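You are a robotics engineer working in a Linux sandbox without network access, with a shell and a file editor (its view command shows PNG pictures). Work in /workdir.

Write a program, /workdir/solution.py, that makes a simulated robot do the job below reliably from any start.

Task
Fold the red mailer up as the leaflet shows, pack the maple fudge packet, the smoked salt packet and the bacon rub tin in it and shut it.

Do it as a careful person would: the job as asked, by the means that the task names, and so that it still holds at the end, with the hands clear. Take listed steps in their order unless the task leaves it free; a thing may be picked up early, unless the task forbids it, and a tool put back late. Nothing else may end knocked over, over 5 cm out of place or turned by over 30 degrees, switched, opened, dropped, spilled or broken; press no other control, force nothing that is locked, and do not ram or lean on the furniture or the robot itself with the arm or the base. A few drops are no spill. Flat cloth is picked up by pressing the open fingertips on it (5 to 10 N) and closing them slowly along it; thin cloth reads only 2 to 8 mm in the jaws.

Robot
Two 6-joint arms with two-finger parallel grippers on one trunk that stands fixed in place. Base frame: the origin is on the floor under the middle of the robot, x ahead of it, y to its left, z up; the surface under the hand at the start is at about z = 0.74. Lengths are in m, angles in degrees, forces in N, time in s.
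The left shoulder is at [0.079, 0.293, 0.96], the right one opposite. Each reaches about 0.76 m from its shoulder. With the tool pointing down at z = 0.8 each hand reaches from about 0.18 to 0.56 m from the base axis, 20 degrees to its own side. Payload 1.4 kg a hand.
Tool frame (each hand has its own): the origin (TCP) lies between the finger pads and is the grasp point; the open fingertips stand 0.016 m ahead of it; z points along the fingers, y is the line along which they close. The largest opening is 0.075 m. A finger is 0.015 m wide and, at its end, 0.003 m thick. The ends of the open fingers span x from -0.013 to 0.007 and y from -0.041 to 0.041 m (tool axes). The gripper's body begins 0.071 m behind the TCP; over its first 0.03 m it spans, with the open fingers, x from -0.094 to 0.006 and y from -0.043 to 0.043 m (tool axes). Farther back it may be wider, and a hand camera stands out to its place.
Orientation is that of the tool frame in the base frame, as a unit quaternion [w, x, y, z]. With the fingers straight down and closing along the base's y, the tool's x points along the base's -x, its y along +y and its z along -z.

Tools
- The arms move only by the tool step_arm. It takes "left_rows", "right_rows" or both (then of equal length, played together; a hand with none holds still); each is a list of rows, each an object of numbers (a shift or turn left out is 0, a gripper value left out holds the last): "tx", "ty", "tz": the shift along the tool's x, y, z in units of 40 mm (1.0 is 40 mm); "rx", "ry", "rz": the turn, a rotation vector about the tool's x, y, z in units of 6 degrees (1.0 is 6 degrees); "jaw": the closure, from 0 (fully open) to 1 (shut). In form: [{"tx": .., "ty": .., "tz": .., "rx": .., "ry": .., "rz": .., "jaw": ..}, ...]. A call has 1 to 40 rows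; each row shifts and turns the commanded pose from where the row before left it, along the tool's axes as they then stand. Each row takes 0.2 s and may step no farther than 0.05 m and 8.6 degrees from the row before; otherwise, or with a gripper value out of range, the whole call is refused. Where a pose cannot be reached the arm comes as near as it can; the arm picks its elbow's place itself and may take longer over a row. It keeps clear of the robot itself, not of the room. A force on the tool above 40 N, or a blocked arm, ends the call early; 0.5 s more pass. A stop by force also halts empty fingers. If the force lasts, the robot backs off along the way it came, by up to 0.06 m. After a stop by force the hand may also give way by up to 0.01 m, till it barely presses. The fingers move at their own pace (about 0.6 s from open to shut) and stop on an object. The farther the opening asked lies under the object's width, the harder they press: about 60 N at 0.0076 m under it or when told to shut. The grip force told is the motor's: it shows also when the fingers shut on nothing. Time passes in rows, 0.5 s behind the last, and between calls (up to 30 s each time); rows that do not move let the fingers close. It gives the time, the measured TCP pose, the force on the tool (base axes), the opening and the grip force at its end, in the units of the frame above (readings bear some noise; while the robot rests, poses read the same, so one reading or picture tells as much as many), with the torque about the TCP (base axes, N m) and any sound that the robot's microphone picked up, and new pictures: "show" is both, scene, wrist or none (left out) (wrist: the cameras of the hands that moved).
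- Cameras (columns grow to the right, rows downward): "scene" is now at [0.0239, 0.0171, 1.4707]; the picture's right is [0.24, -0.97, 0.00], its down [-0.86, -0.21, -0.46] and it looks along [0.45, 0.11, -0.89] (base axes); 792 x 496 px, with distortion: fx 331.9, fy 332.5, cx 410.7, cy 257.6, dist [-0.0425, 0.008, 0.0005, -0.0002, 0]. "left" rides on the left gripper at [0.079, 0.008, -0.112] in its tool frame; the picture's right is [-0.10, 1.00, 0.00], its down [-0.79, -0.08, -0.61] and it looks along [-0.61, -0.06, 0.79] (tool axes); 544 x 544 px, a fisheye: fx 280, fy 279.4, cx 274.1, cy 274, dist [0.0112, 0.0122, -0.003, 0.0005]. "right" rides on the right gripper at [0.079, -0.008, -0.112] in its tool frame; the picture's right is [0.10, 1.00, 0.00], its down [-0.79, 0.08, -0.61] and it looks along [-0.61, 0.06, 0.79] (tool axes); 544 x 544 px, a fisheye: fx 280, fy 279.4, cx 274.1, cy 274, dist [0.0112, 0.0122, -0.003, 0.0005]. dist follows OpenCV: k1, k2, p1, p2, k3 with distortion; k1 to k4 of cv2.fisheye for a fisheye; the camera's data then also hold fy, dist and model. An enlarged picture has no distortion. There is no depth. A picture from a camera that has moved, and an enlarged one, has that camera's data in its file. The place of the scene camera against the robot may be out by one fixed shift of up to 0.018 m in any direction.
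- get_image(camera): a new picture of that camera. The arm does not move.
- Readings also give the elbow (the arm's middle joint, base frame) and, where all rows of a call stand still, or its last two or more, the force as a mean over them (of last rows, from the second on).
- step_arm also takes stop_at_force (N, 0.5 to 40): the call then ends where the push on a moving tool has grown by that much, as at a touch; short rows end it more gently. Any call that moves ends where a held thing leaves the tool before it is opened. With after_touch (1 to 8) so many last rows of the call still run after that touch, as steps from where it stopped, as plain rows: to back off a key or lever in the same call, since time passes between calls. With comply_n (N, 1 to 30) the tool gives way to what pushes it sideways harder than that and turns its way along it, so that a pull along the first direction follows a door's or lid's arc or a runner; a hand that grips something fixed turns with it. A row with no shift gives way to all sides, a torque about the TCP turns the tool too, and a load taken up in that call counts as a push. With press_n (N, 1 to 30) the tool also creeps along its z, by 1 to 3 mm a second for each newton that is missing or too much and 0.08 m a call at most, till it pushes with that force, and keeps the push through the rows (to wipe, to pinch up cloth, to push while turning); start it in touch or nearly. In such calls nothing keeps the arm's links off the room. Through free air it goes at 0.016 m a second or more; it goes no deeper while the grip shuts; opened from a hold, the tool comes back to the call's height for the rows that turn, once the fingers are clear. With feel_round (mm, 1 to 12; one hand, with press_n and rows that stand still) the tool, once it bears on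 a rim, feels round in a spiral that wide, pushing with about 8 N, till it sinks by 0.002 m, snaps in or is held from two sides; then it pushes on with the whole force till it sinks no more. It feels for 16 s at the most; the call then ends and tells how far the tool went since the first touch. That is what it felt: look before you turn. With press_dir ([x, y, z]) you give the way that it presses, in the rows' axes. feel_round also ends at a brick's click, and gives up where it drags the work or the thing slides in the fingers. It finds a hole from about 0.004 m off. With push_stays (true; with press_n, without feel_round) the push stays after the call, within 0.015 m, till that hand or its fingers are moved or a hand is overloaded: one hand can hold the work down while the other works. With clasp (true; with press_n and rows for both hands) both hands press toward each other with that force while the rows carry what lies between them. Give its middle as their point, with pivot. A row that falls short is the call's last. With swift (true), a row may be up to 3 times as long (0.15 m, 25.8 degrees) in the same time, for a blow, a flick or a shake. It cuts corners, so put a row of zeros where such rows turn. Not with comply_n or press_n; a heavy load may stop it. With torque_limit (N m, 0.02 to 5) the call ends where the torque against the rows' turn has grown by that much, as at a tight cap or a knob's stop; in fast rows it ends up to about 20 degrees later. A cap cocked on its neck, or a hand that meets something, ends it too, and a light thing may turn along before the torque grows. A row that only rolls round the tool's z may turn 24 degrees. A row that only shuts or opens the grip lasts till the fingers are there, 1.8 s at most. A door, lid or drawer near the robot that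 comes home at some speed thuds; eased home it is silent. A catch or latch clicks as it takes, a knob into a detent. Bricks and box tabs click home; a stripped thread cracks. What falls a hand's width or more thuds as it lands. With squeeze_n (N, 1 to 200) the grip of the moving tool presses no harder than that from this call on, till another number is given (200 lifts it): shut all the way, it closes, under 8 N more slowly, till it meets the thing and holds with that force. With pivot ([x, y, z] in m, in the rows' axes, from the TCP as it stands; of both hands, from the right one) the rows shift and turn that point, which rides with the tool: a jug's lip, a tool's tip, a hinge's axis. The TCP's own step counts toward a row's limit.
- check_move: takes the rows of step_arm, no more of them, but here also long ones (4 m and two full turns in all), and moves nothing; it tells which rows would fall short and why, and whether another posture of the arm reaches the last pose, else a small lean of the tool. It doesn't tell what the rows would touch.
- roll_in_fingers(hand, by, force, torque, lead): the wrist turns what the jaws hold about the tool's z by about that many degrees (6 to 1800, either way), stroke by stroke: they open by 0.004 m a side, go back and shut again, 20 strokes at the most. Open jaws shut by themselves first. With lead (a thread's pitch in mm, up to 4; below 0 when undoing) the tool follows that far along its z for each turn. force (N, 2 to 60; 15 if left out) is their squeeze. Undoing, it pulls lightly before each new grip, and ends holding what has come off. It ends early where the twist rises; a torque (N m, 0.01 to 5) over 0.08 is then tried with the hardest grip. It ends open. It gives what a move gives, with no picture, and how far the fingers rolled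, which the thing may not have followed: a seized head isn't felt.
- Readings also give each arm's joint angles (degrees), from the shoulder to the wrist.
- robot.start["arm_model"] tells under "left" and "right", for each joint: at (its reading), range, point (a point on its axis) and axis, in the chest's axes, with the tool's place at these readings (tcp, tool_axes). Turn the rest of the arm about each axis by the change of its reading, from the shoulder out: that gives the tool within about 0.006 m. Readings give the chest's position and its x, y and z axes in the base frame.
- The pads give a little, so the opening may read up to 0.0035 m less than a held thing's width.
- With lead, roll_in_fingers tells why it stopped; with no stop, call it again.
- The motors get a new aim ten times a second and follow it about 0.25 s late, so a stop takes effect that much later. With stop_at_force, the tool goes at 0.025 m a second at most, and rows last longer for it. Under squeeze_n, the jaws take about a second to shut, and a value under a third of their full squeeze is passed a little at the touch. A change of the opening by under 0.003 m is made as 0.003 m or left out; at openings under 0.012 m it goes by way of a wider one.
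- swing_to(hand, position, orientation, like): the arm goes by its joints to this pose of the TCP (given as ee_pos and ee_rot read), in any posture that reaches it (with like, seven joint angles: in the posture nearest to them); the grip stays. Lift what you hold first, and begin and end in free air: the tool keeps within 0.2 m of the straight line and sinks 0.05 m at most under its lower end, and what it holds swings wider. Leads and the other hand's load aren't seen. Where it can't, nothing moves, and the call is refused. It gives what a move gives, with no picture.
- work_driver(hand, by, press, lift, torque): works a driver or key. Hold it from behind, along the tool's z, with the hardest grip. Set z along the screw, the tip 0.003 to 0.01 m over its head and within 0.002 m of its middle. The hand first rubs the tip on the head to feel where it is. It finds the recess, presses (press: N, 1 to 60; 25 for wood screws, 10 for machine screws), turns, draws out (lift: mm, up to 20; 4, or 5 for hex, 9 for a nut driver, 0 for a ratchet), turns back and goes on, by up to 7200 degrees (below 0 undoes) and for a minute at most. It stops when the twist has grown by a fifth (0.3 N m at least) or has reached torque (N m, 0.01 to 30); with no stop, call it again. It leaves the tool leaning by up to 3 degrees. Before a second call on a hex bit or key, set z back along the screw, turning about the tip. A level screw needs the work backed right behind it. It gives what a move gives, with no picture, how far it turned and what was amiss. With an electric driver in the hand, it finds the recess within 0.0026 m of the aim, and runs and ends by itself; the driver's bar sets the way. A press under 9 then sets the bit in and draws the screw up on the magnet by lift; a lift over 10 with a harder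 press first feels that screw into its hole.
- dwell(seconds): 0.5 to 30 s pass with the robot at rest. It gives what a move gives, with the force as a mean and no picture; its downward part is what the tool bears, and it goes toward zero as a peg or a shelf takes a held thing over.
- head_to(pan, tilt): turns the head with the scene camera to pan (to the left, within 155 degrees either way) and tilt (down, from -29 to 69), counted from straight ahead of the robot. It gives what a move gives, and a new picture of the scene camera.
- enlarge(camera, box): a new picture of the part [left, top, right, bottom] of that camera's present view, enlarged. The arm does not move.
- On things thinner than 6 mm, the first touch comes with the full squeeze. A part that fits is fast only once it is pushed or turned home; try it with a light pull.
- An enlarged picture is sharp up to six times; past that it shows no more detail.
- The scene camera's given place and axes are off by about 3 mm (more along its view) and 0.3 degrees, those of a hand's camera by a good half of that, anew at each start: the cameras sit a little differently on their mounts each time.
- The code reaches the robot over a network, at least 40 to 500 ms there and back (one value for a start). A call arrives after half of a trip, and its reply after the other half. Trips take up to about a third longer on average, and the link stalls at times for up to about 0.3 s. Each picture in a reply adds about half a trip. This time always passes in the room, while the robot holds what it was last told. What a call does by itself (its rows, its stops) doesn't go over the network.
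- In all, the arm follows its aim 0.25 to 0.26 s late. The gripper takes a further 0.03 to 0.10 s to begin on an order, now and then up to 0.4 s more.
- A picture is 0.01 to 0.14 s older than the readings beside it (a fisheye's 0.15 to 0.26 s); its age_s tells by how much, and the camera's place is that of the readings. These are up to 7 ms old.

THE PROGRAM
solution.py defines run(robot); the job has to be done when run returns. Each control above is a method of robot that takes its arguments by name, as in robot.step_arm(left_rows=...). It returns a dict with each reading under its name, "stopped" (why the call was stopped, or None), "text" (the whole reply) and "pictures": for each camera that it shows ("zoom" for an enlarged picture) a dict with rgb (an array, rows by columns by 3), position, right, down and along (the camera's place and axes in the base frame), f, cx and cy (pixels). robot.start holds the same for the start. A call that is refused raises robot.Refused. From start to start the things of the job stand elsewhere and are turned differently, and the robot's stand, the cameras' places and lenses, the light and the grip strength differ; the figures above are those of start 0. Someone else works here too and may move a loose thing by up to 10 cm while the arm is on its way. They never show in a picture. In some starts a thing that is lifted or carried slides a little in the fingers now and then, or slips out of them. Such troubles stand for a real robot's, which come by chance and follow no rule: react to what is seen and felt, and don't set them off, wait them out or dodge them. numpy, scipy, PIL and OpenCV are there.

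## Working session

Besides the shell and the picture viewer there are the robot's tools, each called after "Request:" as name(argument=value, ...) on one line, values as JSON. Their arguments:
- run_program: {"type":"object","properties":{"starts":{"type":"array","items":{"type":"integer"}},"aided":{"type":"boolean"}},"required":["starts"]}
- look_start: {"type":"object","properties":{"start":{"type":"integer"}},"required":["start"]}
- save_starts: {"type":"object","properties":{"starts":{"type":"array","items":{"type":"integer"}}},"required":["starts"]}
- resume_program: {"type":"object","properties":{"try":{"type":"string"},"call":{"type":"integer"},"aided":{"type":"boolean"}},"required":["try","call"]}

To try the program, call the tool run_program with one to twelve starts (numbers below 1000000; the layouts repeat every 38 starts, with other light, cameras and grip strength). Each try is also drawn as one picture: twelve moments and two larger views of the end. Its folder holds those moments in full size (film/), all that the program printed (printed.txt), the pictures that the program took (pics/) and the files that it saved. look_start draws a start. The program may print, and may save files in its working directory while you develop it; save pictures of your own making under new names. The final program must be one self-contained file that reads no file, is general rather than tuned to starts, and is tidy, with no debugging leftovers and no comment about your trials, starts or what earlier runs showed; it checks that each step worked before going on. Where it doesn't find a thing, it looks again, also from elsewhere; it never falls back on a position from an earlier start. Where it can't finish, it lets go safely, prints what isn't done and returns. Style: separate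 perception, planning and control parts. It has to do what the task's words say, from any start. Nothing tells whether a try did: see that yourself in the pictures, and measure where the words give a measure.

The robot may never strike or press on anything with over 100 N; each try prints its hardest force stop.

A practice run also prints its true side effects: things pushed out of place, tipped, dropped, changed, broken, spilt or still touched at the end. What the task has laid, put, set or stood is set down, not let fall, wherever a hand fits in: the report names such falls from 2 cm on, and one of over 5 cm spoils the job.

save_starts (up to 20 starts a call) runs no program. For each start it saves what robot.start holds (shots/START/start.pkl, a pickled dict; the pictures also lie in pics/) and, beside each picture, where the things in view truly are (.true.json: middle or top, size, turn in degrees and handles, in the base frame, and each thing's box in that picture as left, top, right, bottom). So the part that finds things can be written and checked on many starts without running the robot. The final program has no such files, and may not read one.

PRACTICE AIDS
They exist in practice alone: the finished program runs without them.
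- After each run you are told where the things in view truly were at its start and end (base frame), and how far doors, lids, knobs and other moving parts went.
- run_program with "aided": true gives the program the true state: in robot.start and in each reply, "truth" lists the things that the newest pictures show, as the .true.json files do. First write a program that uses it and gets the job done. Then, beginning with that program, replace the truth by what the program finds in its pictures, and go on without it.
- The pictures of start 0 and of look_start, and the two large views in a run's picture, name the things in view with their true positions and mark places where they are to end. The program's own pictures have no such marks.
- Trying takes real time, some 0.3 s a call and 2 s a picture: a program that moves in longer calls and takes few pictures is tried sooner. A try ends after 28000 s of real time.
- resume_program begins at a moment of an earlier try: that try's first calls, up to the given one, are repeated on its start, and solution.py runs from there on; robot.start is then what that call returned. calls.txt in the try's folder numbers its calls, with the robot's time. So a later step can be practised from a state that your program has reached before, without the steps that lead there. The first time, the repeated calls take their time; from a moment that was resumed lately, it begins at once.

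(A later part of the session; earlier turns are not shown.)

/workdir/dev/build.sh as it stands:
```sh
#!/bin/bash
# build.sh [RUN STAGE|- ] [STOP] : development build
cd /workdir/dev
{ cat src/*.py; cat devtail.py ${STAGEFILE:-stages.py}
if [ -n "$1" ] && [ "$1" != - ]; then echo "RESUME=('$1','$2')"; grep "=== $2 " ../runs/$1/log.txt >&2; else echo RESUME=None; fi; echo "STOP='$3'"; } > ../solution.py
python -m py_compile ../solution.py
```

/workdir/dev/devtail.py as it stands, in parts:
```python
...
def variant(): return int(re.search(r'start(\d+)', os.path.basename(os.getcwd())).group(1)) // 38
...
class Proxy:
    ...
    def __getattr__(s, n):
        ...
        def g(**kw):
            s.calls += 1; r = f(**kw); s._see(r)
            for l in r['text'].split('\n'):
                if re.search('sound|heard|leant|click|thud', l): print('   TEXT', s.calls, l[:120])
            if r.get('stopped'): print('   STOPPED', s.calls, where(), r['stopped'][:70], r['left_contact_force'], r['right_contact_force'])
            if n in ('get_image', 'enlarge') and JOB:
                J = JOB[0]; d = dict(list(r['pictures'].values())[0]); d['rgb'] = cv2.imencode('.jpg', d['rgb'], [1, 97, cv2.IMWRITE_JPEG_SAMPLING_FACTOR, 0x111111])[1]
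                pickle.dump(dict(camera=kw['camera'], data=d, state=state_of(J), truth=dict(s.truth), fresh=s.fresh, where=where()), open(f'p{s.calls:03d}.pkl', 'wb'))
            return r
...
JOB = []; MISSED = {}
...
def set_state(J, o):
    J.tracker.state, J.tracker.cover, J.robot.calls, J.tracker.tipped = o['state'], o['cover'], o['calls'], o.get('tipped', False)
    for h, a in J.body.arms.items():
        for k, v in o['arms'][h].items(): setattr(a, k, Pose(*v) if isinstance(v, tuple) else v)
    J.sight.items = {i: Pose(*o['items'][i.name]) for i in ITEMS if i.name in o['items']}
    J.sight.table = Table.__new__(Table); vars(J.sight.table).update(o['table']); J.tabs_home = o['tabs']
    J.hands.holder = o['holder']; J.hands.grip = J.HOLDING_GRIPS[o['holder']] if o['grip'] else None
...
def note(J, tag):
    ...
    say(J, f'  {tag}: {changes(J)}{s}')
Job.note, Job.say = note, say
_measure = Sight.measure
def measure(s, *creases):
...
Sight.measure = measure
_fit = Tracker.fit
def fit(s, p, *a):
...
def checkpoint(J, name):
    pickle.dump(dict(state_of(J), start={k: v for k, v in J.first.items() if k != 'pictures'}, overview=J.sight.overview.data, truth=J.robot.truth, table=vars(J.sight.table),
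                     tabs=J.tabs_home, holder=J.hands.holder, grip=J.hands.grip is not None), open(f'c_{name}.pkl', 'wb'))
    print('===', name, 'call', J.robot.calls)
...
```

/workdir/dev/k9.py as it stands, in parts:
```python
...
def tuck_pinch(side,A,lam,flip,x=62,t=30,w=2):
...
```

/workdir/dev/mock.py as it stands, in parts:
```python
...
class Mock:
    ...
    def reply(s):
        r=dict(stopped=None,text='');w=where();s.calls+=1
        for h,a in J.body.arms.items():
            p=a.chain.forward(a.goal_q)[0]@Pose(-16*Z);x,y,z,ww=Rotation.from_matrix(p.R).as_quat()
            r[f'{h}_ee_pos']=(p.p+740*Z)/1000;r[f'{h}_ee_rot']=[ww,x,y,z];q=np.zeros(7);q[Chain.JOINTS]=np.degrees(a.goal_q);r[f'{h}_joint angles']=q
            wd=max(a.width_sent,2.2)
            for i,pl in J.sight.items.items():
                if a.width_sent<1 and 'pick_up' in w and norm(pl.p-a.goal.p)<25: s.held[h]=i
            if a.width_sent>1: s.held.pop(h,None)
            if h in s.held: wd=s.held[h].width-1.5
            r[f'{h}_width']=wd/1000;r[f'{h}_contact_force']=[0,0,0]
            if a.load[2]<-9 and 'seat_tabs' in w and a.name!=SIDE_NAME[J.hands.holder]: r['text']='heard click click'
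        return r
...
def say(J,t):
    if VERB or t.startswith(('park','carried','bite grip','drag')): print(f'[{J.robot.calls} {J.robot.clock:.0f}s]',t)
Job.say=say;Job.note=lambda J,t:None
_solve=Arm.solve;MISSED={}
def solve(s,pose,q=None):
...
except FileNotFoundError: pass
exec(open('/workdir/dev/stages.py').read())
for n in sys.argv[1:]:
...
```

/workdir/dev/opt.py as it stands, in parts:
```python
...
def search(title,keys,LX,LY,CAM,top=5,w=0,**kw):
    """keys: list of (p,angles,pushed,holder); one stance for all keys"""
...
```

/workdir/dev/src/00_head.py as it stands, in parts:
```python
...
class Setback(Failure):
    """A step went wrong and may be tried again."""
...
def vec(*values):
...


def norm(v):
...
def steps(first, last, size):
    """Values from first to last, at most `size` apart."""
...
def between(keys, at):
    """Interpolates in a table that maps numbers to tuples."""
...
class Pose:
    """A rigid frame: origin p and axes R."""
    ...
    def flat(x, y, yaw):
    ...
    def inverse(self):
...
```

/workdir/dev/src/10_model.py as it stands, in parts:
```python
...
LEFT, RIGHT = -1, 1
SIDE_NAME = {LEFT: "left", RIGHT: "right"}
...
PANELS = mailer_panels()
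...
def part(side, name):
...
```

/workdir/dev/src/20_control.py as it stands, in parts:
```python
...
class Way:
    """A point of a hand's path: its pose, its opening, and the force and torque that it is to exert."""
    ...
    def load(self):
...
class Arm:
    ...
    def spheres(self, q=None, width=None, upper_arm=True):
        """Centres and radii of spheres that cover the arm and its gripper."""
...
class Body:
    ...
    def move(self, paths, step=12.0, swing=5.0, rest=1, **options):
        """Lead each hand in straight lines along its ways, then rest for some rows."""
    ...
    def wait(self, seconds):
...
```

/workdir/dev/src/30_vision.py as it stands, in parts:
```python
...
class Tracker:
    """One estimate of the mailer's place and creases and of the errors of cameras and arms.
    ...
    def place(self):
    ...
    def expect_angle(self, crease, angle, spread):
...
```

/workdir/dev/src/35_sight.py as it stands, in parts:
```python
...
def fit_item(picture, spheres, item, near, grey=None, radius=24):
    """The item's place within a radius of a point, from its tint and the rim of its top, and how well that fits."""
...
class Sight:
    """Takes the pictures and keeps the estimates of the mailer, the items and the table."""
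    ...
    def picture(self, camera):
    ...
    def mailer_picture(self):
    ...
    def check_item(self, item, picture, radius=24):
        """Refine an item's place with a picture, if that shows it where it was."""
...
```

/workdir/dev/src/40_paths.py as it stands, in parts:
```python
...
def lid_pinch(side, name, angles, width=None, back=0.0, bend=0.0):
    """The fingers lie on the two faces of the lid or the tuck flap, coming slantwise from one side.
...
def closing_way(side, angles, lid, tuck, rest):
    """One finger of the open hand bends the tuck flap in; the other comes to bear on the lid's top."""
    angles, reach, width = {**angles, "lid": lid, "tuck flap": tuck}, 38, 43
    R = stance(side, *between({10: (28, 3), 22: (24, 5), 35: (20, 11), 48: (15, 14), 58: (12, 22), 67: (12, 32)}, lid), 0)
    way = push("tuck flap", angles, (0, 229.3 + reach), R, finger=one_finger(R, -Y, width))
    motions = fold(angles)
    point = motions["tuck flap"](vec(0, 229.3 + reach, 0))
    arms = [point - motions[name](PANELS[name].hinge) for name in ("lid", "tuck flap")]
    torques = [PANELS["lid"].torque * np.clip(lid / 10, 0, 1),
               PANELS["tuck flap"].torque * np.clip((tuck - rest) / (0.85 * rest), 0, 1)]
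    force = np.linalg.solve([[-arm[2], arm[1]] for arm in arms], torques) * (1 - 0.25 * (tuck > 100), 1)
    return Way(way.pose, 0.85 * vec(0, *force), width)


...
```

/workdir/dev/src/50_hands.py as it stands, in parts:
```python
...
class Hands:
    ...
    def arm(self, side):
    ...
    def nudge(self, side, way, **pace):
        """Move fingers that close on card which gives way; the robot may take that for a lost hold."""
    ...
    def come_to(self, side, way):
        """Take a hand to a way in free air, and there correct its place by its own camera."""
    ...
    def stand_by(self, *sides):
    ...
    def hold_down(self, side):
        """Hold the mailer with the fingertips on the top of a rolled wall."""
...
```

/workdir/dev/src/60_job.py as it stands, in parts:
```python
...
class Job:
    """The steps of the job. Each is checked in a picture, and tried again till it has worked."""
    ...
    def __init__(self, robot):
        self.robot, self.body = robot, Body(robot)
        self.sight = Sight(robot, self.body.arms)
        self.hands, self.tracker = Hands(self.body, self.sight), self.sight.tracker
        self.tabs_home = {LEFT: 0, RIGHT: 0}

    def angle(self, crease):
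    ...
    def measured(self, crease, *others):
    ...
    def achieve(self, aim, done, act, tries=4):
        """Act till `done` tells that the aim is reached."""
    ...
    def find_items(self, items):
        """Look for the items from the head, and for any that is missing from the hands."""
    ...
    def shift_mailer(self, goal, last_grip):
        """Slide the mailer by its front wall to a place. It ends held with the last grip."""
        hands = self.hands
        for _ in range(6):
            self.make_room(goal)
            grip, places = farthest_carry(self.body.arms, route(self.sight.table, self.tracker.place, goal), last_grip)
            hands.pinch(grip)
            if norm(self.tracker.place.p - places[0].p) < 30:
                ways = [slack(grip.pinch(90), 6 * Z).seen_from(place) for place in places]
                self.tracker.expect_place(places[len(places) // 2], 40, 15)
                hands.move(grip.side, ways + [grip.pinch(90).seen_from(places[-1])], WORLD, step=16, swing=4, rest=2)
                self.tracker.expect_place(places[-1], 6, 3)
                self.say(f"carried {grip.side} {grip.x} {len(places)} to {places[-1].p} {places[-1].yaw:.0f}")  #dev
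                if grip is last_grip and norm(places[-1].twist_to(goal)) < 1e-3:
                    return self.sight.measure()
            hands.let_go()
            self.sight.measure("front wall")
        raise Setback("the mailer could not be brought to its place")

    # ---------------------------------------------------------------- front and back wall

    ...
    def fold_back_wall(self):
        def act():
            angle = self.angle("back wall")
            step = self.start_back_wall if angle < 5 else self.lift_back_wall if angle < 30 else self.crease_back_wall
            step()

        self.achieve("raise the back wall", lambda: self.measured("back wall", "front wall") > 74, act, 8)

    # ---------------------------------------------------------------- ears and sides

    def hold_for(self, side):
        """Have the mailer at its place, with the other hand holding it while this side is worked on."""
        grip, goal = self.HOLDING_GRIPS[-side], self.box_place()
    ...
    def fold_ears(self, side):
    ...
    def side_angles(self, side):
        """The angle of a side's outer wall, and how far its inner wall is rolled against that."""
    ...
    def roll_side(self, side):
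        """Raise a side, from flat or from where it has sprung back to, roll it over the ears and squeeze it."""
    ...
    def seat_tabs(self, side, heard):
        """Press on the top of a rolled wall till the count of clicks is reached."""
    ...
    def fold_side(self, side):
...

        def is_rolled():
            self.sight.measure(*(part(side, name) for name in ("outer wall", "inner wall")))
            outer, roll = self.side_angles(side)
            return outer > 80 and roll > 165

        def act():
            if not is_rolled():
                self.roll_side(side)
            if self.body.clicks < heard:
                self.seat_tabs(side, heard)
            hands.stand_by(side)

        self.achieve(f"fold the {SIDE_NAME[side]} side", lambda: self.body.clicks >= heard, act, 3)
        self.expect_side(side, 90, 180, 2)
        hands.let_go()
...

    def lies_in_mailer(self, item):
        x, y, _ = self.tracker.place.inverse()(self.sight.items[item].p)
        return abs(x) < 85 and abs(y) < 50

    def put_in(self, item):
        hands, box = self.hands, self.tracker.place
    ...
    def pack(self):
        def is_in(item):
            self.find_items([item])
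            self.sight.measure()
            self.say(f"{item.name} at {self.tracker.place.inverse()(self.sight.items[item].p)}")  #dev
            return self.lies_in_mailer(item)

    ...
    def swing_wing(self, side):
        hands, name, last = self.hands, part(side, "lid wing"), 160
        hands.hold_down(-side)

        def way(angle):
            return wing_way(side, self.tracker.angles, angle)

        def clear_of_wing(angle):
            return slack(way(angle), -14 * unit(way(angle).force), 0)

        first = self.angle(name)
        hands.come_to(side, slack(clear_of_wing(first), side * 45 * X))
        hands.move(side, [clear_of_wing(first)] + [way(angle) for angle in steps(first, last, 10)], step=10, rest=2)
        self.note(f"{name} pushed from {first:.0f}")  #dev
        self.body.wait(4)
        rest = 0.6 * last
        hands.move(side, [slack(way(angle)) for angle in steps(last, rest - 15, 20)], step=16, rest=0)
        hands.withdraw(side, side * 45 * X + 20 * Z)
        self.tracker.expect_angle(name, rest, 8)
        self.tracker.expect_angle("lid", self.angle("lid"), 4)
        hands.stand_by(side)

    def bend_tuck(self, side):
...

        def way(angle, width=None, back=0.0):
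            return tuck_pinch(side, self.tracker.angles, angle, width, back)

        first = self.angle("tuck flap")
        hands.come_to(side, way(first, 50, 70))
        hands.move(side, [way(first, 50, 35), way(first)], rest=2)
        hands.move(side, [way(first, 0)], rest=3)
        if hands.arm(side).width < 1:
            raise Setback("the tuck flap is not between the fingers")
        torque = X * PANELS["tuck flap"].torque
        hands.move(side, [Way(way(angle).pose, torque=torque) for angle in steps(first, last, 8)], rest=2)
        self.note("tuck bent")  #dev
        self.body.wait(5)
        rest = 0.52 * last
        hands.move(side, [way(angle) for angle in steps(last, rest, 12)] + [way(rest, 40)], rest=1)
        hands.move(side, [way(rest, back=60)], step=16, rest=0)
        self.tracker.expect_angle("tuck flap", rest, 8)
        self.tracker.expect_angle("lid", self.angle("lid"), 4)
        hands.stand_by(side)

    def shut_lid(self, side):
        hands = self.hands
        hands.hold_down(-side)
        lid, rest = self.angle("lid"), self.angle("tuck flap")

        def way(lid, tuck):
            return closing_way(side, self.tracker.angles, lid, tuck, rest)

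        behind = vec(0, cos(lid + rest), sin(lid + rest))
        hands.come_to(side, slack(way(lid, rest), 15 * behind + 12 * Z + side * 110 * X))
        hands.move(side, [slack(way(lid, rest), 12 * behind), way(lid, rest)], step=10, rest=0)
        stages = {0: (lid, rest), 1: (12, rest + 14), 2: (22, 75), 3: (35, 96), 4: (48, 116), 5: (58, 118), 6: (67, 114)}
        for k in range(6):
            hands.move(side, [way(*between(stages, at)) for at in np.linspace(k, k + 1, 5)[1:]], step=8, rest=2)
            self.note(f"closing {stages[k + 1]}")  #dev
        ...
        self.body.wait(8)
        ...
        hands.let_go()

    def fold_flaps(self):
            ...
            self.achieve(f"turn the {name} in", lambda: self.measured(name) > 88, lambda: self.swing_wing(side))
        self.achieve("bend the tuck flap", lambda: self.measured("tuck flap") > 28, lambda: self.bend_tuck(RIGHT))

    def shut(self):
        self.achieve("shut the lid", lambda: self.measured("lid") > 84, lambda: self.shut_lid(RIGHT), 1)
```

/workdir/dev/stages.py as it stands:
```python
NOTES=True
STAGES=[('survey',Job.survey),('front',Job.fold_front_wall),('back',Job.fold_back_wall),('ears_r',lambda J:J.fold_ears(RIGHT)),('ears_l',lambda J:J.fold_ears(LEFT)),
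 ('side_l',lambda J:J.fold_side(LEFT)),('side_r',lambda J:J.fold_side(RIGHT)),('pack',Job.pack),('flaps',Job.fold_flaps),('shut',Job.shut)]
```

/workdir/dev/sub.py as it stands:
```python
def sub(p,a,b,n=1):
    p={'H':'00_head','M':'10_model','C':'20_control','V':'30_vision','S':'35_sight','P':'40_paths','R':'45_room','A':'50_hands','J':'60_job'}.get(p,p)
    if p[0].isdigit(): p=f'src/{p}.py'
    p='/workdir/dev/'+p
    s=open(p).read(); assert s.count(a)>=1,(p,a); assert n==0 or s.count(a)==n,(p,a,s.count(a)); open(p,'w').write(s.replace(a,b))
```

```bash
cd /workdir/dev; cat > ed2.py <<'EOF'
from sub import sub
sub('J','''        self.tabs_home = {LEFT: 0, RIGHT: 0}\n''','')
sub('J','''        def is_rolled():
            self.sight.measure(*(part(side, name) for name in ("outer wall", "inner wall")))
            outer, roll = self.side_angles(side)
            return outer > 80 and roll > 165

        def act():
            if not is_rolled():
                self.roll_side(side)
            if self.body.clicks < heard:
                self.seat_tabs(side, heard)
            hands.stand_by(side)

        self.achieve(f"fold the {SIDE_NAME[side]} side", lambda: self.body.clicks >= heard, act, 3)
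''','''        def act():
            self.sight.measure(part(side, "outer wall"), part(side, "inner wall"))
            outer, roll = self.side_angles(side)
            if outer > 80 and roll > 160:
                self.seat_tabs(side, heard)
            else:
                self.roll_side(side)
            hands.stand_by(side)

        self.achieve(f"fold the {SIDE_NAME[side]} side", lambda: self.body.clicks >= heard, act, 6)
''')
sub('devtail.py',"; J.tabs_home = o['tabs']","")
sub('devtail.py',"tabs=J.tabs_home, ","")
sub('devtail.py',"if re.search('sound|heard|leant|click|thud', l): print('   TEXT', s.calls, l[:120])","if re.search('sound|heard|leant|click|thud|out of reach', l): print('   TEXT', s.calls, l[:220])")
sub('J','''        def way(angle, width=None, back=0.0):
            return tuck_pinch(side, self.tracker.angles, angle, width, back)

        first = self.angle("tuck flap")
        hands.come_to(side, way(first, 50, 70))
        hands.move(side, [way(first, 50, 35), way(first)], rest=2)
        hands.move(side, [way(first, 0)], rest=3)
        if hands.arm(side).width < 1:
            raise Setback("the tuck flap is not between the fingers")
        torque = X * PANELS["tuck flap"].torque
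        hands.move(side, [Way(way(angle).pose, torque=torque) for angle in steps(first, last, 8)], rest=2)
        self.note("tuck bent")  #dev
        self.body.wait(5)
        rest = 0.52 * last
        hands.move(side, [way(angle) for angle in steps(last, rest, 12)] + [way(rest, 40)], rest=1)
        hands.move(side, [way(rest, back=60)], step=16, rest=0)
        self.tracker.expect_angle("tuck flap", rest, 8)
        self.tracker.expect_angle("lid", self.angle("lid"), 4)
''','''        first = self.angle("lid"), self.angle("tuck flap")
        stages = {0: first, 1: (max(first[0], 16), last), 2: (max(first[0], 6), 0.52 * last)}

        def way(at, width=None, back=0.0, bend=0.0):
            lid, tuck = between(stages, at)
            return lid_pinch(side, "tuck flap", {**self.tracker.angles, "lid": lid, "tuck flap": tuck}, width, back, bend)

        hands.come_to(side, way(0, 50, 70))
        hands.move(side, [way(0, 50, 35), way(0)], rest=2)
        hands.nudge(side, way(0, 0), rest=3)
        if hands.arm(side).width < 1:
            raise Setback("the tuck flap is not between the fingers")
        hands.move(side, [way(at, bend=1) for at in steps(0, 1, 0.1)], rest=2)
        self.note("tuck bent")  #dev
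        self.body.wait(5)
        hands.move(side, [way(at) for at in steps(1, 2, 0.34)] + [way(2, 40)], rest=1)
        hands.move(side, [way(2, back=60)], step=16, rest=0)
        self.tracker.expect_angle("lid", stages[2][0], 6)
        self.tracker.expect_angle("tuck flap", stages[2][1], 8)
''')
sub('J','''        hands.hold_down(-side)

        first = self.angle("lid"), self.angle("tuck flap")''','''        hands.hold_down(-side)
        first = self.angle("lid"), self.angle("tuck flap")''')
sub('J','''        stages = {0: (lid, rest), 1: (12, rest + 14), 2: (22, 75), 3: (35, 96), 4: (48, 116), 5: (58, 118), 6: (67, 114)}
        for k in range(6):
''','''        stages = [(12, 54), (22, 75), (35, 96), (48, 116), (58, 118), (67, 114)]
        stages = dict(enumerate([(lid, rest)] + [stage for stage in stages if stage[0] > min(lid, 40) and stage[1] > rest]))
        for k in range(len(stages) - 1):
''')
sub('J','''        self.achieve("bend the tuck flap", lambda: self.measured("tuck flap") > 28, lambda: self.bend_tuck(RIGHT))

    def shut(self):
        self.achieve("shut the lid", lambda: self.measured("lid") > 84, lambda: self.shut_lid(RIGHT), 1)
''','''
        def is_bent():
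            self.sight.measure("lid", "tuck flap")
            return self.angle("tuck flap") > 28

        self.achieve("bend the tuck flap", is_bent, lambda: self.bend_tuck(RIGHT))

    def shut(self):
        self.achieve("shut the lid", lambda: self.measured("lid", "tuck flap") > 84, lambda: self.shut_lid(RIGHT), 3)
''')
sub('P','''    force = np.linalg.solve([[-arm[2], arm[1]] for arm in arms], torques) * (1 - 0.25 * (tuck > 100), 1)
''','''    force = np.linalg.solve([[-arm[2], arm[1]] for arm in arms], torques) * (CLOSING if tuck > 100 else 1)
''')
sub('J','''    def lies_in_mailer(self, item):
        x, y, _ = self.tracker.place.inverse()(self.sight.items[item].p)
        return abs(x) < 85 and abs(y) < 50
''','''    def lies_in_mailer(self, item):
        """Whether an item lies inside, clear of where the lid's wings and the tuck flap come down."""
        x, y, _ = self.tracker.place.inverse()(self.sight.items[item](item.outline)).T
        return np.abs(x).max() < 90 and y.min() > -53 and y.max() < 66
''')
sub('J','''            self.find_items([item])
            self.sight.measure()
            self.say(f"{item.name} at {self.tracker.place.inverse()(self.sight.items[item].p)}")  #dev
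''','''            self.sight.measure()
            if not (item in self.sight.items and self.lies_in_mailer(item)
                    and self.sight.check_item(item, self.sight.mailer_picture())):
                self.find_items([item])
            self.item_note(item)  #dev
''')
sub('devtail.py','Job.note, Job.say = note, say','''def item_note(J, item):
    P = J.tracker.place.inverse() @ J.sight.items[item]; s = f'  {item.name} at {P.p[:2]} {P.yaw:.0f}'
    t, m = J.robot.truth.get(item.name), J.robot.truth.get('red mailer')
    if t and m and norm(P.p) < 120:
        T = Pose.flat(m['centre'][0] * 1000, m['centre'][1] * 1000, m['yaw']).inverse() @ Pose.flat(t['centre'][0] * 1000, t['centre'][1] * 1000, t['yaw'])
        s += f' TRUE {T.p[:2]} {T.yaw:.0f} z{t["centre"][2] * 1000 - 740:.0f} tilt {t.get("tilt", 0):.0f}'
    say(J, s)
Job.note, Job.say, Job.item_note = note, say, item_note''')
open('stages.py','w').write('''NOTES=True
try: V=variant()
except Exception: V=0
LID_BACK=(-20,-14,-20,-26)[V%4];STROKE=V%2==1;CLOSING=((.9,.85),(1,.75),(.75,1))[V%3]
STAGES=[('survey',Job.survey),('front',Job.fold_front_wall),('back',Job.fold_back_wall),('ears_l',lambda J:J.fold_ears(LEFT)),('ears_r',lambda J:J.fold_ears(RIGHT)),
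 ('side_r',lambda J:J.fold_side(RIGHT)),('side_l',lambda J:J.fold_side(LEFT)),('pack',Job.pack),('flaps',Job.fold_flaps),('shut',Job.shut)]
''')
sub('mock.py',"Job.say=say;","Job.say=say;Job.item_note=lambda J,t:None;")
sub('mock.py',"""if a.load[2]<-9 and 'seat_tabs' in w and a.name!=SIDE_NAME[J.hands.holder]: r['text']='heard click click'""",
 """if a.load[2]<-9 and 'seat_tabs' in w: r['text']='heard click click'
            if 'roll_side' in w and a.width_sent<1: r[f'{h}_width']=.0085""")
EOF
python ed2.py; python mock.py 17 2>&1 | tail -50; ls /workdir/runs/049_start17 /workdir/runs/049_start17/pics | tail -60 | tr '\n' ' '
```

```text
#### 17
[2 7s] raise the front wall
[2 7s] clear the table
[2 7s] park maple fudge packet [568. 217.   0.] 133 -> [380. 412.   0.] 180
   journey left 1 -2 [23. 23.]
[11 29s] bite grip 1 70 ease 19
[13 35s] bite 0.0
[19 51s] bite 10.0
[26 72s] bite 25.0
[33 95s] bite 62.0
[35 100s] raise the back wall
[39 111s] carried 1 32 4 to [400.   0.   0.] -112
[52 160s] raise the back wall
[63 203s] raise the back wall
[74 253s] turn the left back ear in
   journey right 1 -3 [170.  42.]
[78 264s] carried 1 50 4 to [400.   0.   0.] -90
[84 282s] turn the left back ear in
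[90 302s] turn the left front ear in
[97 323s] turn the right back ear in
   journey left 1 -9 [170.  45.]
[109 356s] turn the right back ear in
[115 376s] turn the right front ear in
[122 397s] straighten the lid
[131 422s] fold the right side
[147 460s] fold the right side
[155 482s] fold the left side
[174 528s] fold the left side
[182 550s] pack the maple fudge packet
   journey left 2 -2 [21. 19.]
   journey left 1 -6 [ 42. 170.]
[192 576s] pack the bacon rub tin
[192 576s] park bacon rub tin [ 681. -278.    0.] 152 -> [ 428. -344.    0.] 130
   journey right 1 -2 [16. 16.]
[201 600s] pack the bacon rub tin
   journey right 2 -2 [21. 20.]
   journey right 1 -5 [ 42. 170.]
[211 628s] pack the smoked salt packet
   journey left 2 -2 [21. 17.]
[220 652s] turn the left lid wing in
   journey left 2 -2 [43. 13.]
[228 682s] turn the right lid wing in
[238 716s] bend the tuck flap
[246 749s] shut the lid
end 261 calls 793s cpu 11
398_left.json 398_left.png 400_zoom.json 400_zoom.png 401_zoom.json 401_zoom.png 403_right.json 403_right.png 404_zoom.json 404_zoom.png 405_zoom.json 405_zoom.png 408_zoom.json 408_zoom.png 409_zoom.json 409_zoom.png 411_zoom.json 411_zoom.png 412_zoom.json 412_zoom.png 414_zoom.json 414_zoom.png 415_zoom.json 415_zoom.png 417_zoom.json 417_zoom.png 418_zoom.json 418_zoom.png 420_zoom.json 420_zoom.png 421_zoom.json 421_zoom.png 423_zoom.json 423_zoom.png 424_zoom.json 424_zoom.png 426_zoom.json 426_zoom.png 427_zoom.json 427_zoom.png 430_zoom.json 430_zoom.png 431_zoom.json 431_zoom.png 433_zoom.json 433_zoom.png 434_zoom.json 434_zoom.png 437_zoom.json 437_zoom.png 438_zoom.json 438_zoom.png 442_zoom.json 442_zoom.png 443_zoom.json 443_zoom.png 444_zoom.json 444_zoom.png 445_zoom.json 445_zoom.png 
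```

```bash
cd /workdir/runs; for r in 046 047 048 049; do echo $r $(ls ${r}_start17 | grep -v png | tr '\n' ' ' | cut -c1-200); done; grep -v '~~~' 049_start17/log.txt | cut -c1-170 | tail -45; cat ../dev/v4.py
```

```text
046 c_s_close.pkl c_s_tuck.pkl c_s_wing_l.pkl c_s_wing_r.pkl calls.txt film log.txt p264.pkl p269.pkl p271.pkl p272.pkl p274.pkl p275.pkl p277.pkl p278.pkl p282.pkl p283.pkl p288.pkl p289.pkl p290.pkl p29
047 c_s_close.pkl calls.txt film log.txt p338.pkl p340.pkl p341.pkl p343.pkl p344.pkl p345.pkl p348.pkl p349.pkl p351.pkl p352.pkl p354.pkl p355.pkl p357.pkl p358.pkl p360.pkl p361.pkl p363.pkl p364.pkl p
048 calls.txt film log.txt p338.pkl p340.pkl p341.pkl p343.pkl p344.pkl pics printed.txt solution.py
049 c_s_close.pkl calls.txt film log.txt p338.pkl p340.pkl p341.pkl p343.pkl p344.pkl p345.pkl p348.pkl p349.pkl p351.pkl p352.pkl p354.pkl p355.pkl p357.pkl p358.pkl p360.pkl p361.pkl p363.pkl p364.pkl p
[341 630s] held: fw=89 bw=90 tf=37 lfe=90 lbe=90? low=90 lwt=86 liw=94 llw=98 rfe=90? rbe=90? row=90? rwt=81 riw=98? rlw=101 | true [389, 9, 741] -92.0 0 est [397.  12.] 
[345 634s] est 1 37: fw=89 bw=90 tf=37 lfe=90 lbe=90? low=90 lwt=88 liw=92 llw=98 rfe=90? rbe=90? row=90? rwt=81 riw=98? rlw=101 | true [389, 9, 741] -92.0 0 est [398.  1
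[349 640s] closing (12, 50.841419325869005) [ 0.  -0.9 -2.9]: fw=89 bw=91 l=13 tf=50 lfe=90 lbe=90? low=90 lwt=89 liw=91 llw=98 rfe=90? rbe=90? row=90? rwt=81 riw=98? rlw
[352 643s] closing (22, 75) [ 0.   2.3 -6.5]: fw=89 bw=91 l=23 tf=79 lfe=90 lbe=90? low=90 lwt=89 liw=91 llw=98 rfe=90? rbe=90? row=90? rwt=81 riw=98? rlw=101 | true [389
[355 646s] closing (35, 96) [ 0.   3.6 -5.6]: fw=89 bw=91 l=41 tf=94 lfe=90 lbe=90? low=90 lwt=89 liw=91 llw=98 rfe=90? rbe=90? row=90? rwt=81 riw=98? rlw=101 | true [389
[358 649s] closing (48, 116) [ 0.   4.  -5.1]: fw=89 bw=90 l=58 tf=107 lfe=90 lbe=90? low=90 lwt=90 liw=91 llw=98 rfe=90? rbe=90? row=90? rwt=81 riw=98? rlw=101 | true [3
[361 651s] closing (58, 118) [ 0.   4.6 -4.2]: fw=89 bw=90 l=67 tf=109 lfe=90 lbe=90? low=90 lwt=90 liw=91 llw=98 rfe=90? rbe=90? row=90? rwt=81 riw=98? rlw=101 | true [3
[364 653s] closing (67, 114) [ 0.   4.9 -3.1]: fw=89 bw=90 l=77 tf=108 lfe=90? lbe=90? low=90 lwt=90 liw=90 llw=98 rfe=90? rbe=90? row=90? rwt=81 riw=98 rlw=101 | true [3
[367 655s] released: fw=89 bw=91? l=76 tf=100 lfe=90 lbe=90? low=90 lwt=91 liw=90 llw=98 rfe=90? rbe=90? row=90? rwt=81 riw=98 rlw=101 | true [390, 9, 741] -92.0 0 est [3
[370 658s] down: fw=89 bw=91? l=91 tf=88 lfe=90 lbe=90? low=90 lwt=91 liw=89 llw=98 rfe=90 rbe=90? row=90? rwt=81 riw=98? rlw=101 | true [390, 9, 741] -92.0 0 est [398.  
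[373 659s] pressed: fw=89 bw=91? l=91 tf=88 lfe=90 lbe=90? low=90 lwt=91 liw=89 llw=98 rfe=90 rbe=90? row=90? rwt=81 riw=98? rlw=101 | true [390, 9, 741] -92.0 0 est [398
[377 670s] off: fw=89 bw=91 l=92 tf=88 lfe=90? lbe=90? low=90 lwt=92 liw=88 llw=98 rfe=90 rbe=90? row=90? rwt=81 riw=98? rlw=101 | true [390, 9, 741] -92.0 0 est [398.  1
[382 687s] shut?: fw=89? bw=91? l=92? tf=88? lfe=90 lbe=90? low=90 lwt=91 liw=88 llw=98 rfe=90 rbe=90? row=90 rwt=81 riw=98? rlw=101? | true [390, 9, 741] -92.0 0 est [39
=== checkpoint s_close call 382
[384 687s] end: fw=89? bw=91? l=92? tf=88? lfe=90 lbe=90? low=90 lwt=91 liw=88 llw=98 rfe=90 rbe=90? row=90 rwt=81 riw=98? rlw=101? | true [390, 9, 741] -92.0 0 est [398.
exec(open('/workdir/dev/vd.py').read())
import sys
ims=[]
for a in sys.argv[1:]:
    f,*cs=a.split(':');tr,p,T=load(f'/workdir/runs/{f}.pkl');cs=[n for c in cs for n in CREASES if ''.join(w[0] for w in n.split())==c]
    if cs:
        tr.loosen(4,2);r=tr.measure(p,cs);print(f,r,tr.fits,tr.tipped,round(tr.share,2),{k:(round(tr.angles[k]),round(T.get(k,-99))) for k in cs})
    im=overlay(tr,p) if cs else p.data['rgb'][...,::-1].copy();im=cv2.resize(im,(792,496)) if im.shape[0]!=544 else np.hstack([cv2.resize(im,(496,496)),np.zeros((496,296,3),np.uint8)])
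    cv2.putText(im,f,(5,20),0,.6,(0,255,255),2);ims.append(im)
save(ims)
```

```bash
cd /workdir/dev; cat vd.py; python - <<'EOF'
import pickle,glob
for f in ['046_start17/p264','046_start17/p269','046_start17/p283','049_start17/p338','049_start17/p357']:
    d=pickle.load(open(f'/workdir/runs/{f}.pkl','rb'));print(f,d.keys(),d['camera'],d.get('where'),[k for k in d['truth'] if 'pack' in k or 'tin' in k], len(d['state']['state']))
EOF
python v4.py 046_start17/p264 049_start17/p338 049_start17/p357 049_start17/p360
```

```text
exec(open('/workdir/dev/base.py').read())
def load(f):
    o=pickle.load(open(f,'rb'));n=int(f.split('_start')[1].split('/')[0])%38
    st=pickle.load(open(f'/workdir/shots/{n}/start.pkl','rb'));arms={h:Arm(h,st) for h in HANDS}
    for h,a in arms.items():
        for k,v in o['state']['arms'][h].items(): setattr(a,k,Pose(*v) if isinstance(v,tuple) else v)
    tr=Tracker(arms);tr.state,tr.cover=o['state']['state'].copy(),o['state']['cover'].copy()
    tr.tipped=o['state'].get('tipped',False)
    if o['data']['rgb'].ndim<3: o['data']['rgb']=cv2.imdecode(o['data']['rgb'],1)
    p=Picture(o['camera'],o['data']);tr.place_camera(p)
    return tr,p,{k:t['now'] for k,t in o['truth'].items() if k in PANELS and 'now' in t}
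046_start17/p264 dict_keys(['camera', 'data', 'state', 'truth']) left None ['maple fudge packet', 'smoked salt packet', 'bacon rub tin'] 67
046_start17/p269 dict_keys(['camera', 'data', 'state', 'truth']) right None ['maple fudge packet', 'smoked salt packet', 'bacon rub tin'] 67
046_start17/p283 dict_keys(['camera', 'data', 'state', 'truth']) scene None ['maple fudge packet', 'smoked salt packet', 'bacon rub tin'] 67
049_start17/p338 dict_keys(['camera', 'data', 'state', 'truth']) left None ['maple fudge packet', 'smoked salt packet', 'bacon rub tin'] 67
049_start17/p357 dict_keys(['camera', 'data', 'state', 'truth']) scene None ['maple fudge packet', 'smoked salt packet', 'bacon rub tin'] 67
```

View /workdir/view/a.png

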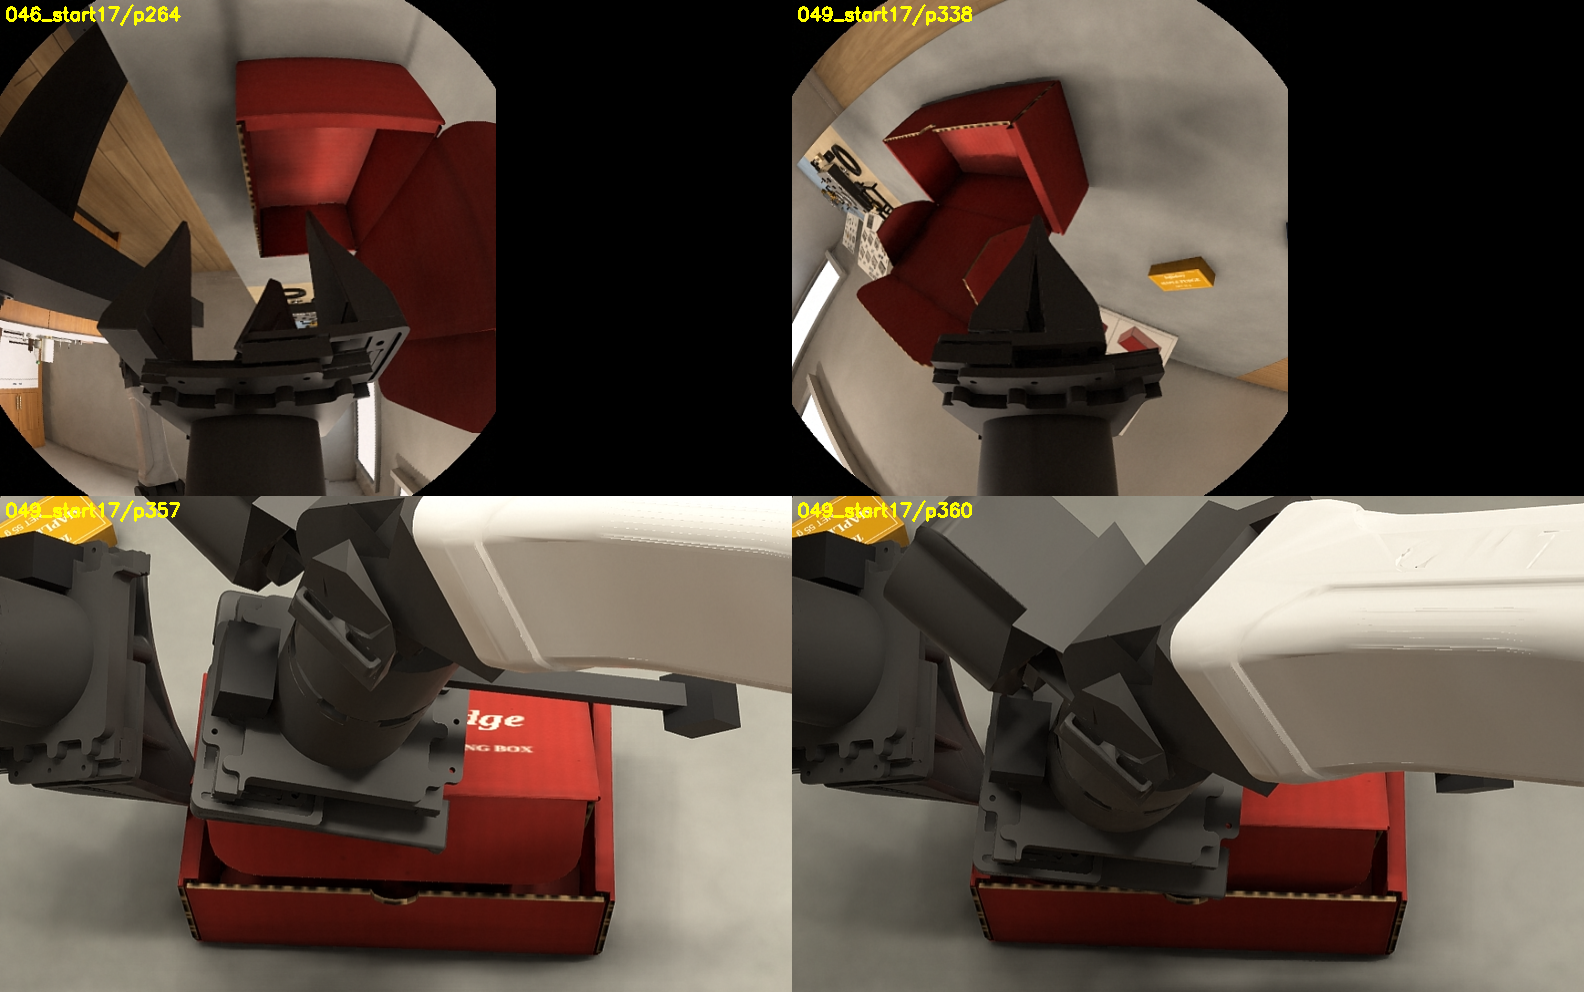

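```bash
cd /workdir/dev; cat > ed3.py <<'EOF'
from sub import sub
sub('devtail.py','_fit = Tracker.fit','''_check = Sight.check_item
def check_item(s, item, picture, *a):
    r = _check(s, item, picture, *a); J = JOB[0]
    if not r:
        print('   check_item failed', J.robot.calls, item.name, picture.camera, round(fit_item(picture, s.tracker.spheres(), item, s.items[item].p)[1], 2))
        t, m = J.robot.truth.get(item.name), J.robot.truth.get('red mailer')
        if t and m and picture.camera == 'scene' and norm(vec(*t['centre']) - m['centre']) < .085: print('   CHEAT'); return True
    return r
Sight.check_item = check_item
_fit = Tracker.fit''')
EOF
python ed3.py; ./build.sh - - ; nproc
```

```text
2
```

Request:
run_program(starts=[169,199,232,286,155,224,230,277,173,213,261,266], aided=true)

```text
start 169: the program ran to its end; ended at 156 s after 78 calls; force stops 1, the hardest at 40 N; side effects: gift box front is still touched; picture: runs/053_start169/film.png
truly, at the start (base frame, m): red mailer middle [0.456, 0.002, 0.741], turned -93.0 degrees; maple fudge packet middle [0.568, 0.217, 0.749], turned 133.0 degrees; red mailer inside top [0.46, 0.002, 0.743], turned -93.0 degrees; smoked salt packet middle [0.448, 0.338, 0.749], turned -59.0 degrees; bacon rub tin middle [0.681, -0.278, 0.749], turned 152.0 degrees; red mailer right front ear middle [0.364, -0.114, 0.741], turned to -0.0 degrees (shut 90.0, open 0.0); red mailer front wall middle [0.369, 0.006, 0.741], turned to 0.0 degrees (shut 90.0, open 0.0); red mailer left front ear middle [0.375, 0.126, 0.741], turned to -0.0 degrees (shut 90.0, open 0.0); red mailer right outer wall middle [0.45, -0.128, 0.741], turned to -0.0 degrees (shut 90.0, open 0.0); red mailer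 right wall top middle [0.449, -0.163, 0.741], turned to 0.0 degrees (shut 90.0, open 0.0); red mailer right inner wall middle [0.447, -0.197, 0.741], turned to 0.0 degrees (shut 90.0, open 0.0); red mailer left outer wall middle [0.462, 0.132, 0.741], turned to -0.0 degrees (shut 90.0, open 0.0); red mailer left wall top middle [0.464, 0.167, 0.741], turned to 0.0 degrees (shut 90.0, open 0.0); red mailer left inner wall middle [0.465, 0.201, 0.741], turned to 0.0 degrees (shut 90.0, open 0.0); red mailer right back ear middle [0.537, -0.122, 0.741], turned to 0.0 degrees (shut 90.0, open 0.0); red mailer back wall middle [0.544, -0.002, 0.741], turned to -0.0 degrees (shut 90.0, open 0.0)
truly, at the end (base frame, m): red mailer middle [0.35, -0.388, 0.876], turned -122.0 degrees; maple fudge packet middle [0.348, 0.369, 0.749], turned 132.0 degrees; red mailer inside top [0.354, -0.391, 0.876], turned -122.0 degrees; smoked salt packet middle [0.448, 0.338, 0.749], turned -59.0 degrees; bacon rub tin middle [0.681, -0.278, 0.749], turned 152.0 degrees; red mailer right front ear middle [0.264, -0.434, 0.978], turned to -1.2 degrees (shut 90.0, open 0.0); red mailer front wall middle [0.322, -0.342, 0.928], turned to 65.5 degrees (shut 90.0, open 0.0); red mailer right outer wall middle [0.288, -0.488, 0.931], turned to -0.2 degrees (shut 90.0, open 0.0); red mailer right wall top middle [0.271, -0.515, 0.946], turned to -0.1 degrees (shut 90.0, open 0.0); red mailer right inner wall middle [0.255, -0.541, 0.961], turned to -0.0 degrees (shut 90.0, open 0.0); red mailer right back ear middle [0.35, -0.535, 0.892], turned to 0.3 degrees (shut 90.0, open 0.0); red mailer back wall middle [0.408, -0.444, 0.84], turned to 2.8 degrees (shut 90.0, open 0.0); red mailer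 left front ear middle [0.379, -0.25, 0.876], turned to -0.0 degrees (shut 90.0, open 0.0); red mailer left outer wall middle [0.412, -0.288, 0.82], turned to -0.4 degrees (shut 90.0, open 0.0); red mailer right lid wing middle [0.416, -0.583, 0.857], turned to 0.1 degrees (shut 90.0, open 0.0); red mailer left wall top middle [0.428, -0.262, 0.805], turned to -0.0 degrees (shut 90.0, open 0.0)
truly, parts that move: red mailer right front ear turns from 90 (shut) to 0 (open) degrees: -0 at the start, -1.2 to -0 on the way, -1.2 at the end; red mailer front wall turns from 90 (shut) to 0 (open) degrees: 0 at the start, 0 to 108.5 on the way, 65.5 at the end; red mailer left front ear turns from 90 (shut) to 0 (open) degrees: -0 at the start, -0 to -0 on the way, -0 at the end; red mailer right outer wall turns from 90 (shut) to 0 (open) degrees: -0 at the start, -0.2 to 0.8 on the way, -0.2 at the end; red mailer right wall top turns from 90 (shut) to 0 (open) degrees: 0 at the start, -0.1 to 0.1 on the way, -0.1 at the end; red mailer right inner wall turns from 90 (shut) to 0 (open) degrees: 0 at the start, 0 to 0.1 on the way, -0 at the end; red mailer left outer wall turns from 90 (shut) to 0 (open) degrees: -0 at the start, -0.4 to 0.3 on the way, -0.4 at the end; red mailer left wall top turns from 90 (shut) to 0 (open) degrees: 0 at the start, 0 to 0 on the way, -0 at the end

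start 199: the program ran to its end; ended at 716 s after 304 calls; force stops 0; side effects: none; picture: runs/053_start199/film.png
truly, at the start (base frame, m): red mailer middle [0.462, 0.016, 0.741], turned -105.0 degrees; maple fudge packet middle [0.426, 0.316, 0.749], turned -6.0 degrees; red mailer inside top [0.466, 0.015, 0.743], turned -105.0 degrees; smoked salt packet middle [0.605, 0.333, 0.749], turned -91.0 degrees; bacon rub tin middle [0.471, -0.324, 0.749], turned 26.0 degrees; red mailer right front ear middle [0.348, -0.078, 0.741], turned to -0.0 degrees (shut 90.0, open 0.0); red mailer left front ear middle [0.408, 0.154, 0.741], turned to -0.0 degrees (shut 90.0, open 0.0); red mailer right wall top middle [0.42, -0.144, 0.741], turned to 0.0 degrees (shut 90.0, open 0.0); red mailer right outer wall middle [0.429, -0.11, 0.741], turned to -0.0 degrees (shut 90.0, open 0.0); red mailer right inner wall middle [0.412, -0.177, 0.741], turned to 0.0 degrees (shut 90.0, open 0.0); red mailer front wall middle [0.377, 0.038, 0.741], turned to 0.0 degrees (shut 90.0, open 0.0); red mailer left outer wall middle [0.494, 0.142, 0.741], turned to -0.0 degrees (shut 90.0, open 0.0); red mailer left wall top middle [0.503, 0.176, 0.741], turned to 0.0 degrees (shut 90.0, open 0.0); red mailer left inner wall middle [0.512, 0.209, 0.741], turned to 0.0 degrees (shut 90.0, open 0.0); red mailer right back ear middle [0.516, -0.122, 0.741], turned to 0.0 degrees (shut 90.0, open 0.0); red mailer left back ear middle [0.576, 0.11, 0.741], turned to 0.0 degrees (shut 90.0, open 0.0)
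truly, at the end (base frame, m): red mailer middle [0.389, 0.003, 0.741], turned -95.0 degrees; maple fudge packet middle [0.428, 0.351, 0.749], turned -2.0 degrees; red mailer inside top [0.393, 0.002, 0.743], turned -95.0 degrees; smoked salt packet middle [0.605, 0.333, 0.749], turned -91.0 degrees; bacon rub tin middle [0.471, -0.324, 0.749], turned 26.0 degrees; large drip ring middle [0.379, -0.574, 0.746], turned -90.0 degrees; red mailer left inner wall middle [0.405, 0.201, 0.742], turned to 0.4 degrees (shut 90.0, open 0.0); red mailer left wall top middle [0.403, 0.167, 0.742], turned to 0.2 degrees (shut 90.0, open 0.0); red mailer right lid wing middle [0.443, -0.112, 0.86], turned to 5.6 degrees (shut 90.0, open 0.0); copper coil middle [0.379, 0.669, 0.757], turned -90.0 degrees; red mailer left lid wing middle [0.463, 0.107, 0.86], turned to 0.1 degrees (shut 90.0, open 0.0); coil rest middle [0.379, 0.669, 0.747], turned -90.0 degrees; red mailer right wall top middle [0.382, -0.092, 0.806], turned to 69.9 degrees (shut 90.0, open 0.0); red mailer left front ear middle [0.365, 0.098, 0.772], turned to 93.4 degrees (shut 90.0, open 0.0); red mailer left outer wall middle [0.4, 0.132, 0.742], turned to 0.2 degrees (shut 90.0, open 0.0); red mailer right front ear middle [0.35, -0.09, 0.772], turned to 89.5 degrees (shut 90.0, open 0.0)
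truly, parts that move: red mailer right front ear turns from 90 (shut) to 0 (open) degrees: -0 at the start, -16.8 to 160.5 on the way, 89.5 at the end; red mailer left front ear turns from 90 (shut) to 0 (open) degrees: -0 at the start, -16.8 to 162 on the way, 93.4 at the end; red mailer right wall top turns from 90 (shut) to 0 (open) degrees: 0 at the start, -0.1 to 97.9 on the way, 69.9 at the end; red mailer right outer wall turns from 90 (shut) to 0 (open) degrees: -0 at the start, -0 to 90.5 on the way, 89.7 at the end; red mailer right inner wall turns from 90 (shut) to 0 (open) degrees: 0 at the start, -0.1 to 109.7 on the way, 106.7 at the end; red mailer front wall turns from 90 (shut) to 0 (open) degrees: 0 at the start, 0 to 143.9 on the way, 88.1 at the end; red mailer left outer wall turns from 90 (shut) to 0 (open) degrees: -0 at the start, -0.2 to 4.4 on the way, 0.2 at the end; red mailer left wall top turns from 90 (shut) to 0 (open) degrees: 0 at the start, -0.6 to 0.3 on the way, 0.2 at the end

start 232: the program ran to its end; ended at 342 s after 83 calls; force stops 5, the hardest at 40 N; side effects: none; picture: runs/053_start232/film.png
truly, at the start (base frame, m): red mailer middle [0.46, 0.188, 0.741], turned -158.0 degrees; maple fudge packet middle [0.468, 0.418, 0.749], turned 5.0 degrees; red mailer inside top [0.461, 0.184, 0.743], turned -158.0 degrees; smoked salt packet middle [0.312, 0.341, 0.749], turned -152.0 degrees; bacon rub tin middle [0.336, -0.019, 0.749], turned -12.0 degrees; red mailer front wall middle [0.426, 0.269, 0.741], turned to 0.0 degrees (shut 90.0, open 0.0); red mailer right inner wall middle [0.276, 0.112, 0.741], turned to 0.0 degrees (shut 90.0, open 0.0); red mailer right back ear middle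 [0.382, 0.062, 0.741], turned to 0.0 degrees (shut 90.0, open 0.0); red mailer right wall top middle [0.307, 0.125, 0.741], turned to 0.0 degrees (shut 90.0, open 0.0); red mailer right front ear middle [0.316, 0.222, 0.741], turned to -0.0 degrees (shut 90.0, open 0.0); red mailer right lid wing middle [0.425, -0.016, 0.741], turned to 0.0 degrees (shut 90.0, open 0.0); red mailer right outer wall middle [0.34, 0.138, 0.741], turned to -0.0 degrees (shut 90.0, open 0.0); red mailer left front ear middle [0.537, 0.314, 0.741], turned to -0.0 degrees (shut 90.0, open 0.0); copper coil middle [0.329, 0.669, 0.757], turned -90.0 degrees; red mailer back wall middle [0.493, 0.106, 0.741], turned to -0.0 degrees (shut 90.0, open 0.0); coil rest middle [0.329, 0.669, 0.747], turned -90.0 degrees
truly, at the end (base frame, m): red mailer middle [0.46, 0.188, 0.741], turned -158.0 degrees; maple fudge packet middle [0.468, 0.418, 0.749], turned 5.0 degrees; red mailer inside top [0.461, 0.184, 0.743], turned -158.0 degrees; smoked salt packet middle [0.312, 0.341, 0.749], turned -152.0 degrees; bacon rub tin middle [0.33, -0.06, 0.764], turned 68.0 degrees; large drip ring middle [0.329, -0.574, 0.746], turned -90.0 degrees; red mailer right front ear middle [0.316, 0.222, 0.741], turned to -0.0 degrees (shut 90.0, open 0.0); red mailer front wall middle [0.426, 0.269, 0.741], turned to 0.0 degrees (shut 90.0, open 0.0); copper coil middle [0.329, 0.669, 0.757], turned -90.0 degrees; red mailer left front ear middle [0.537, 0.314, 0.741], turned to -0.0 degrees (shut 90.0, open 0.0); coil rest middle [0.329, 0.669, 0.747], turned -90.0 degrees; pan support middle [0.509, -0.581, 0.767], turned -90.0 degrees; red mailer right outer wall middle [0.34, 0.138, 0.741], turned to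 -0.0 degrees (shut 90.0, open 0.0); red mailer right wall top middle [0.307, 0.125, 0.741], turned to 0.0 degrees (shut 90.0, open 0.0); red mailer right inner wall middle [0.276, 0.112, 0.741], turned to 0.0 degrees (shut 90.0, open 0.0); red mailer left outer wall middle [0.58, 0.237, 0.741], turned to -0.0 degrees (shut 90.0, open 0.0)
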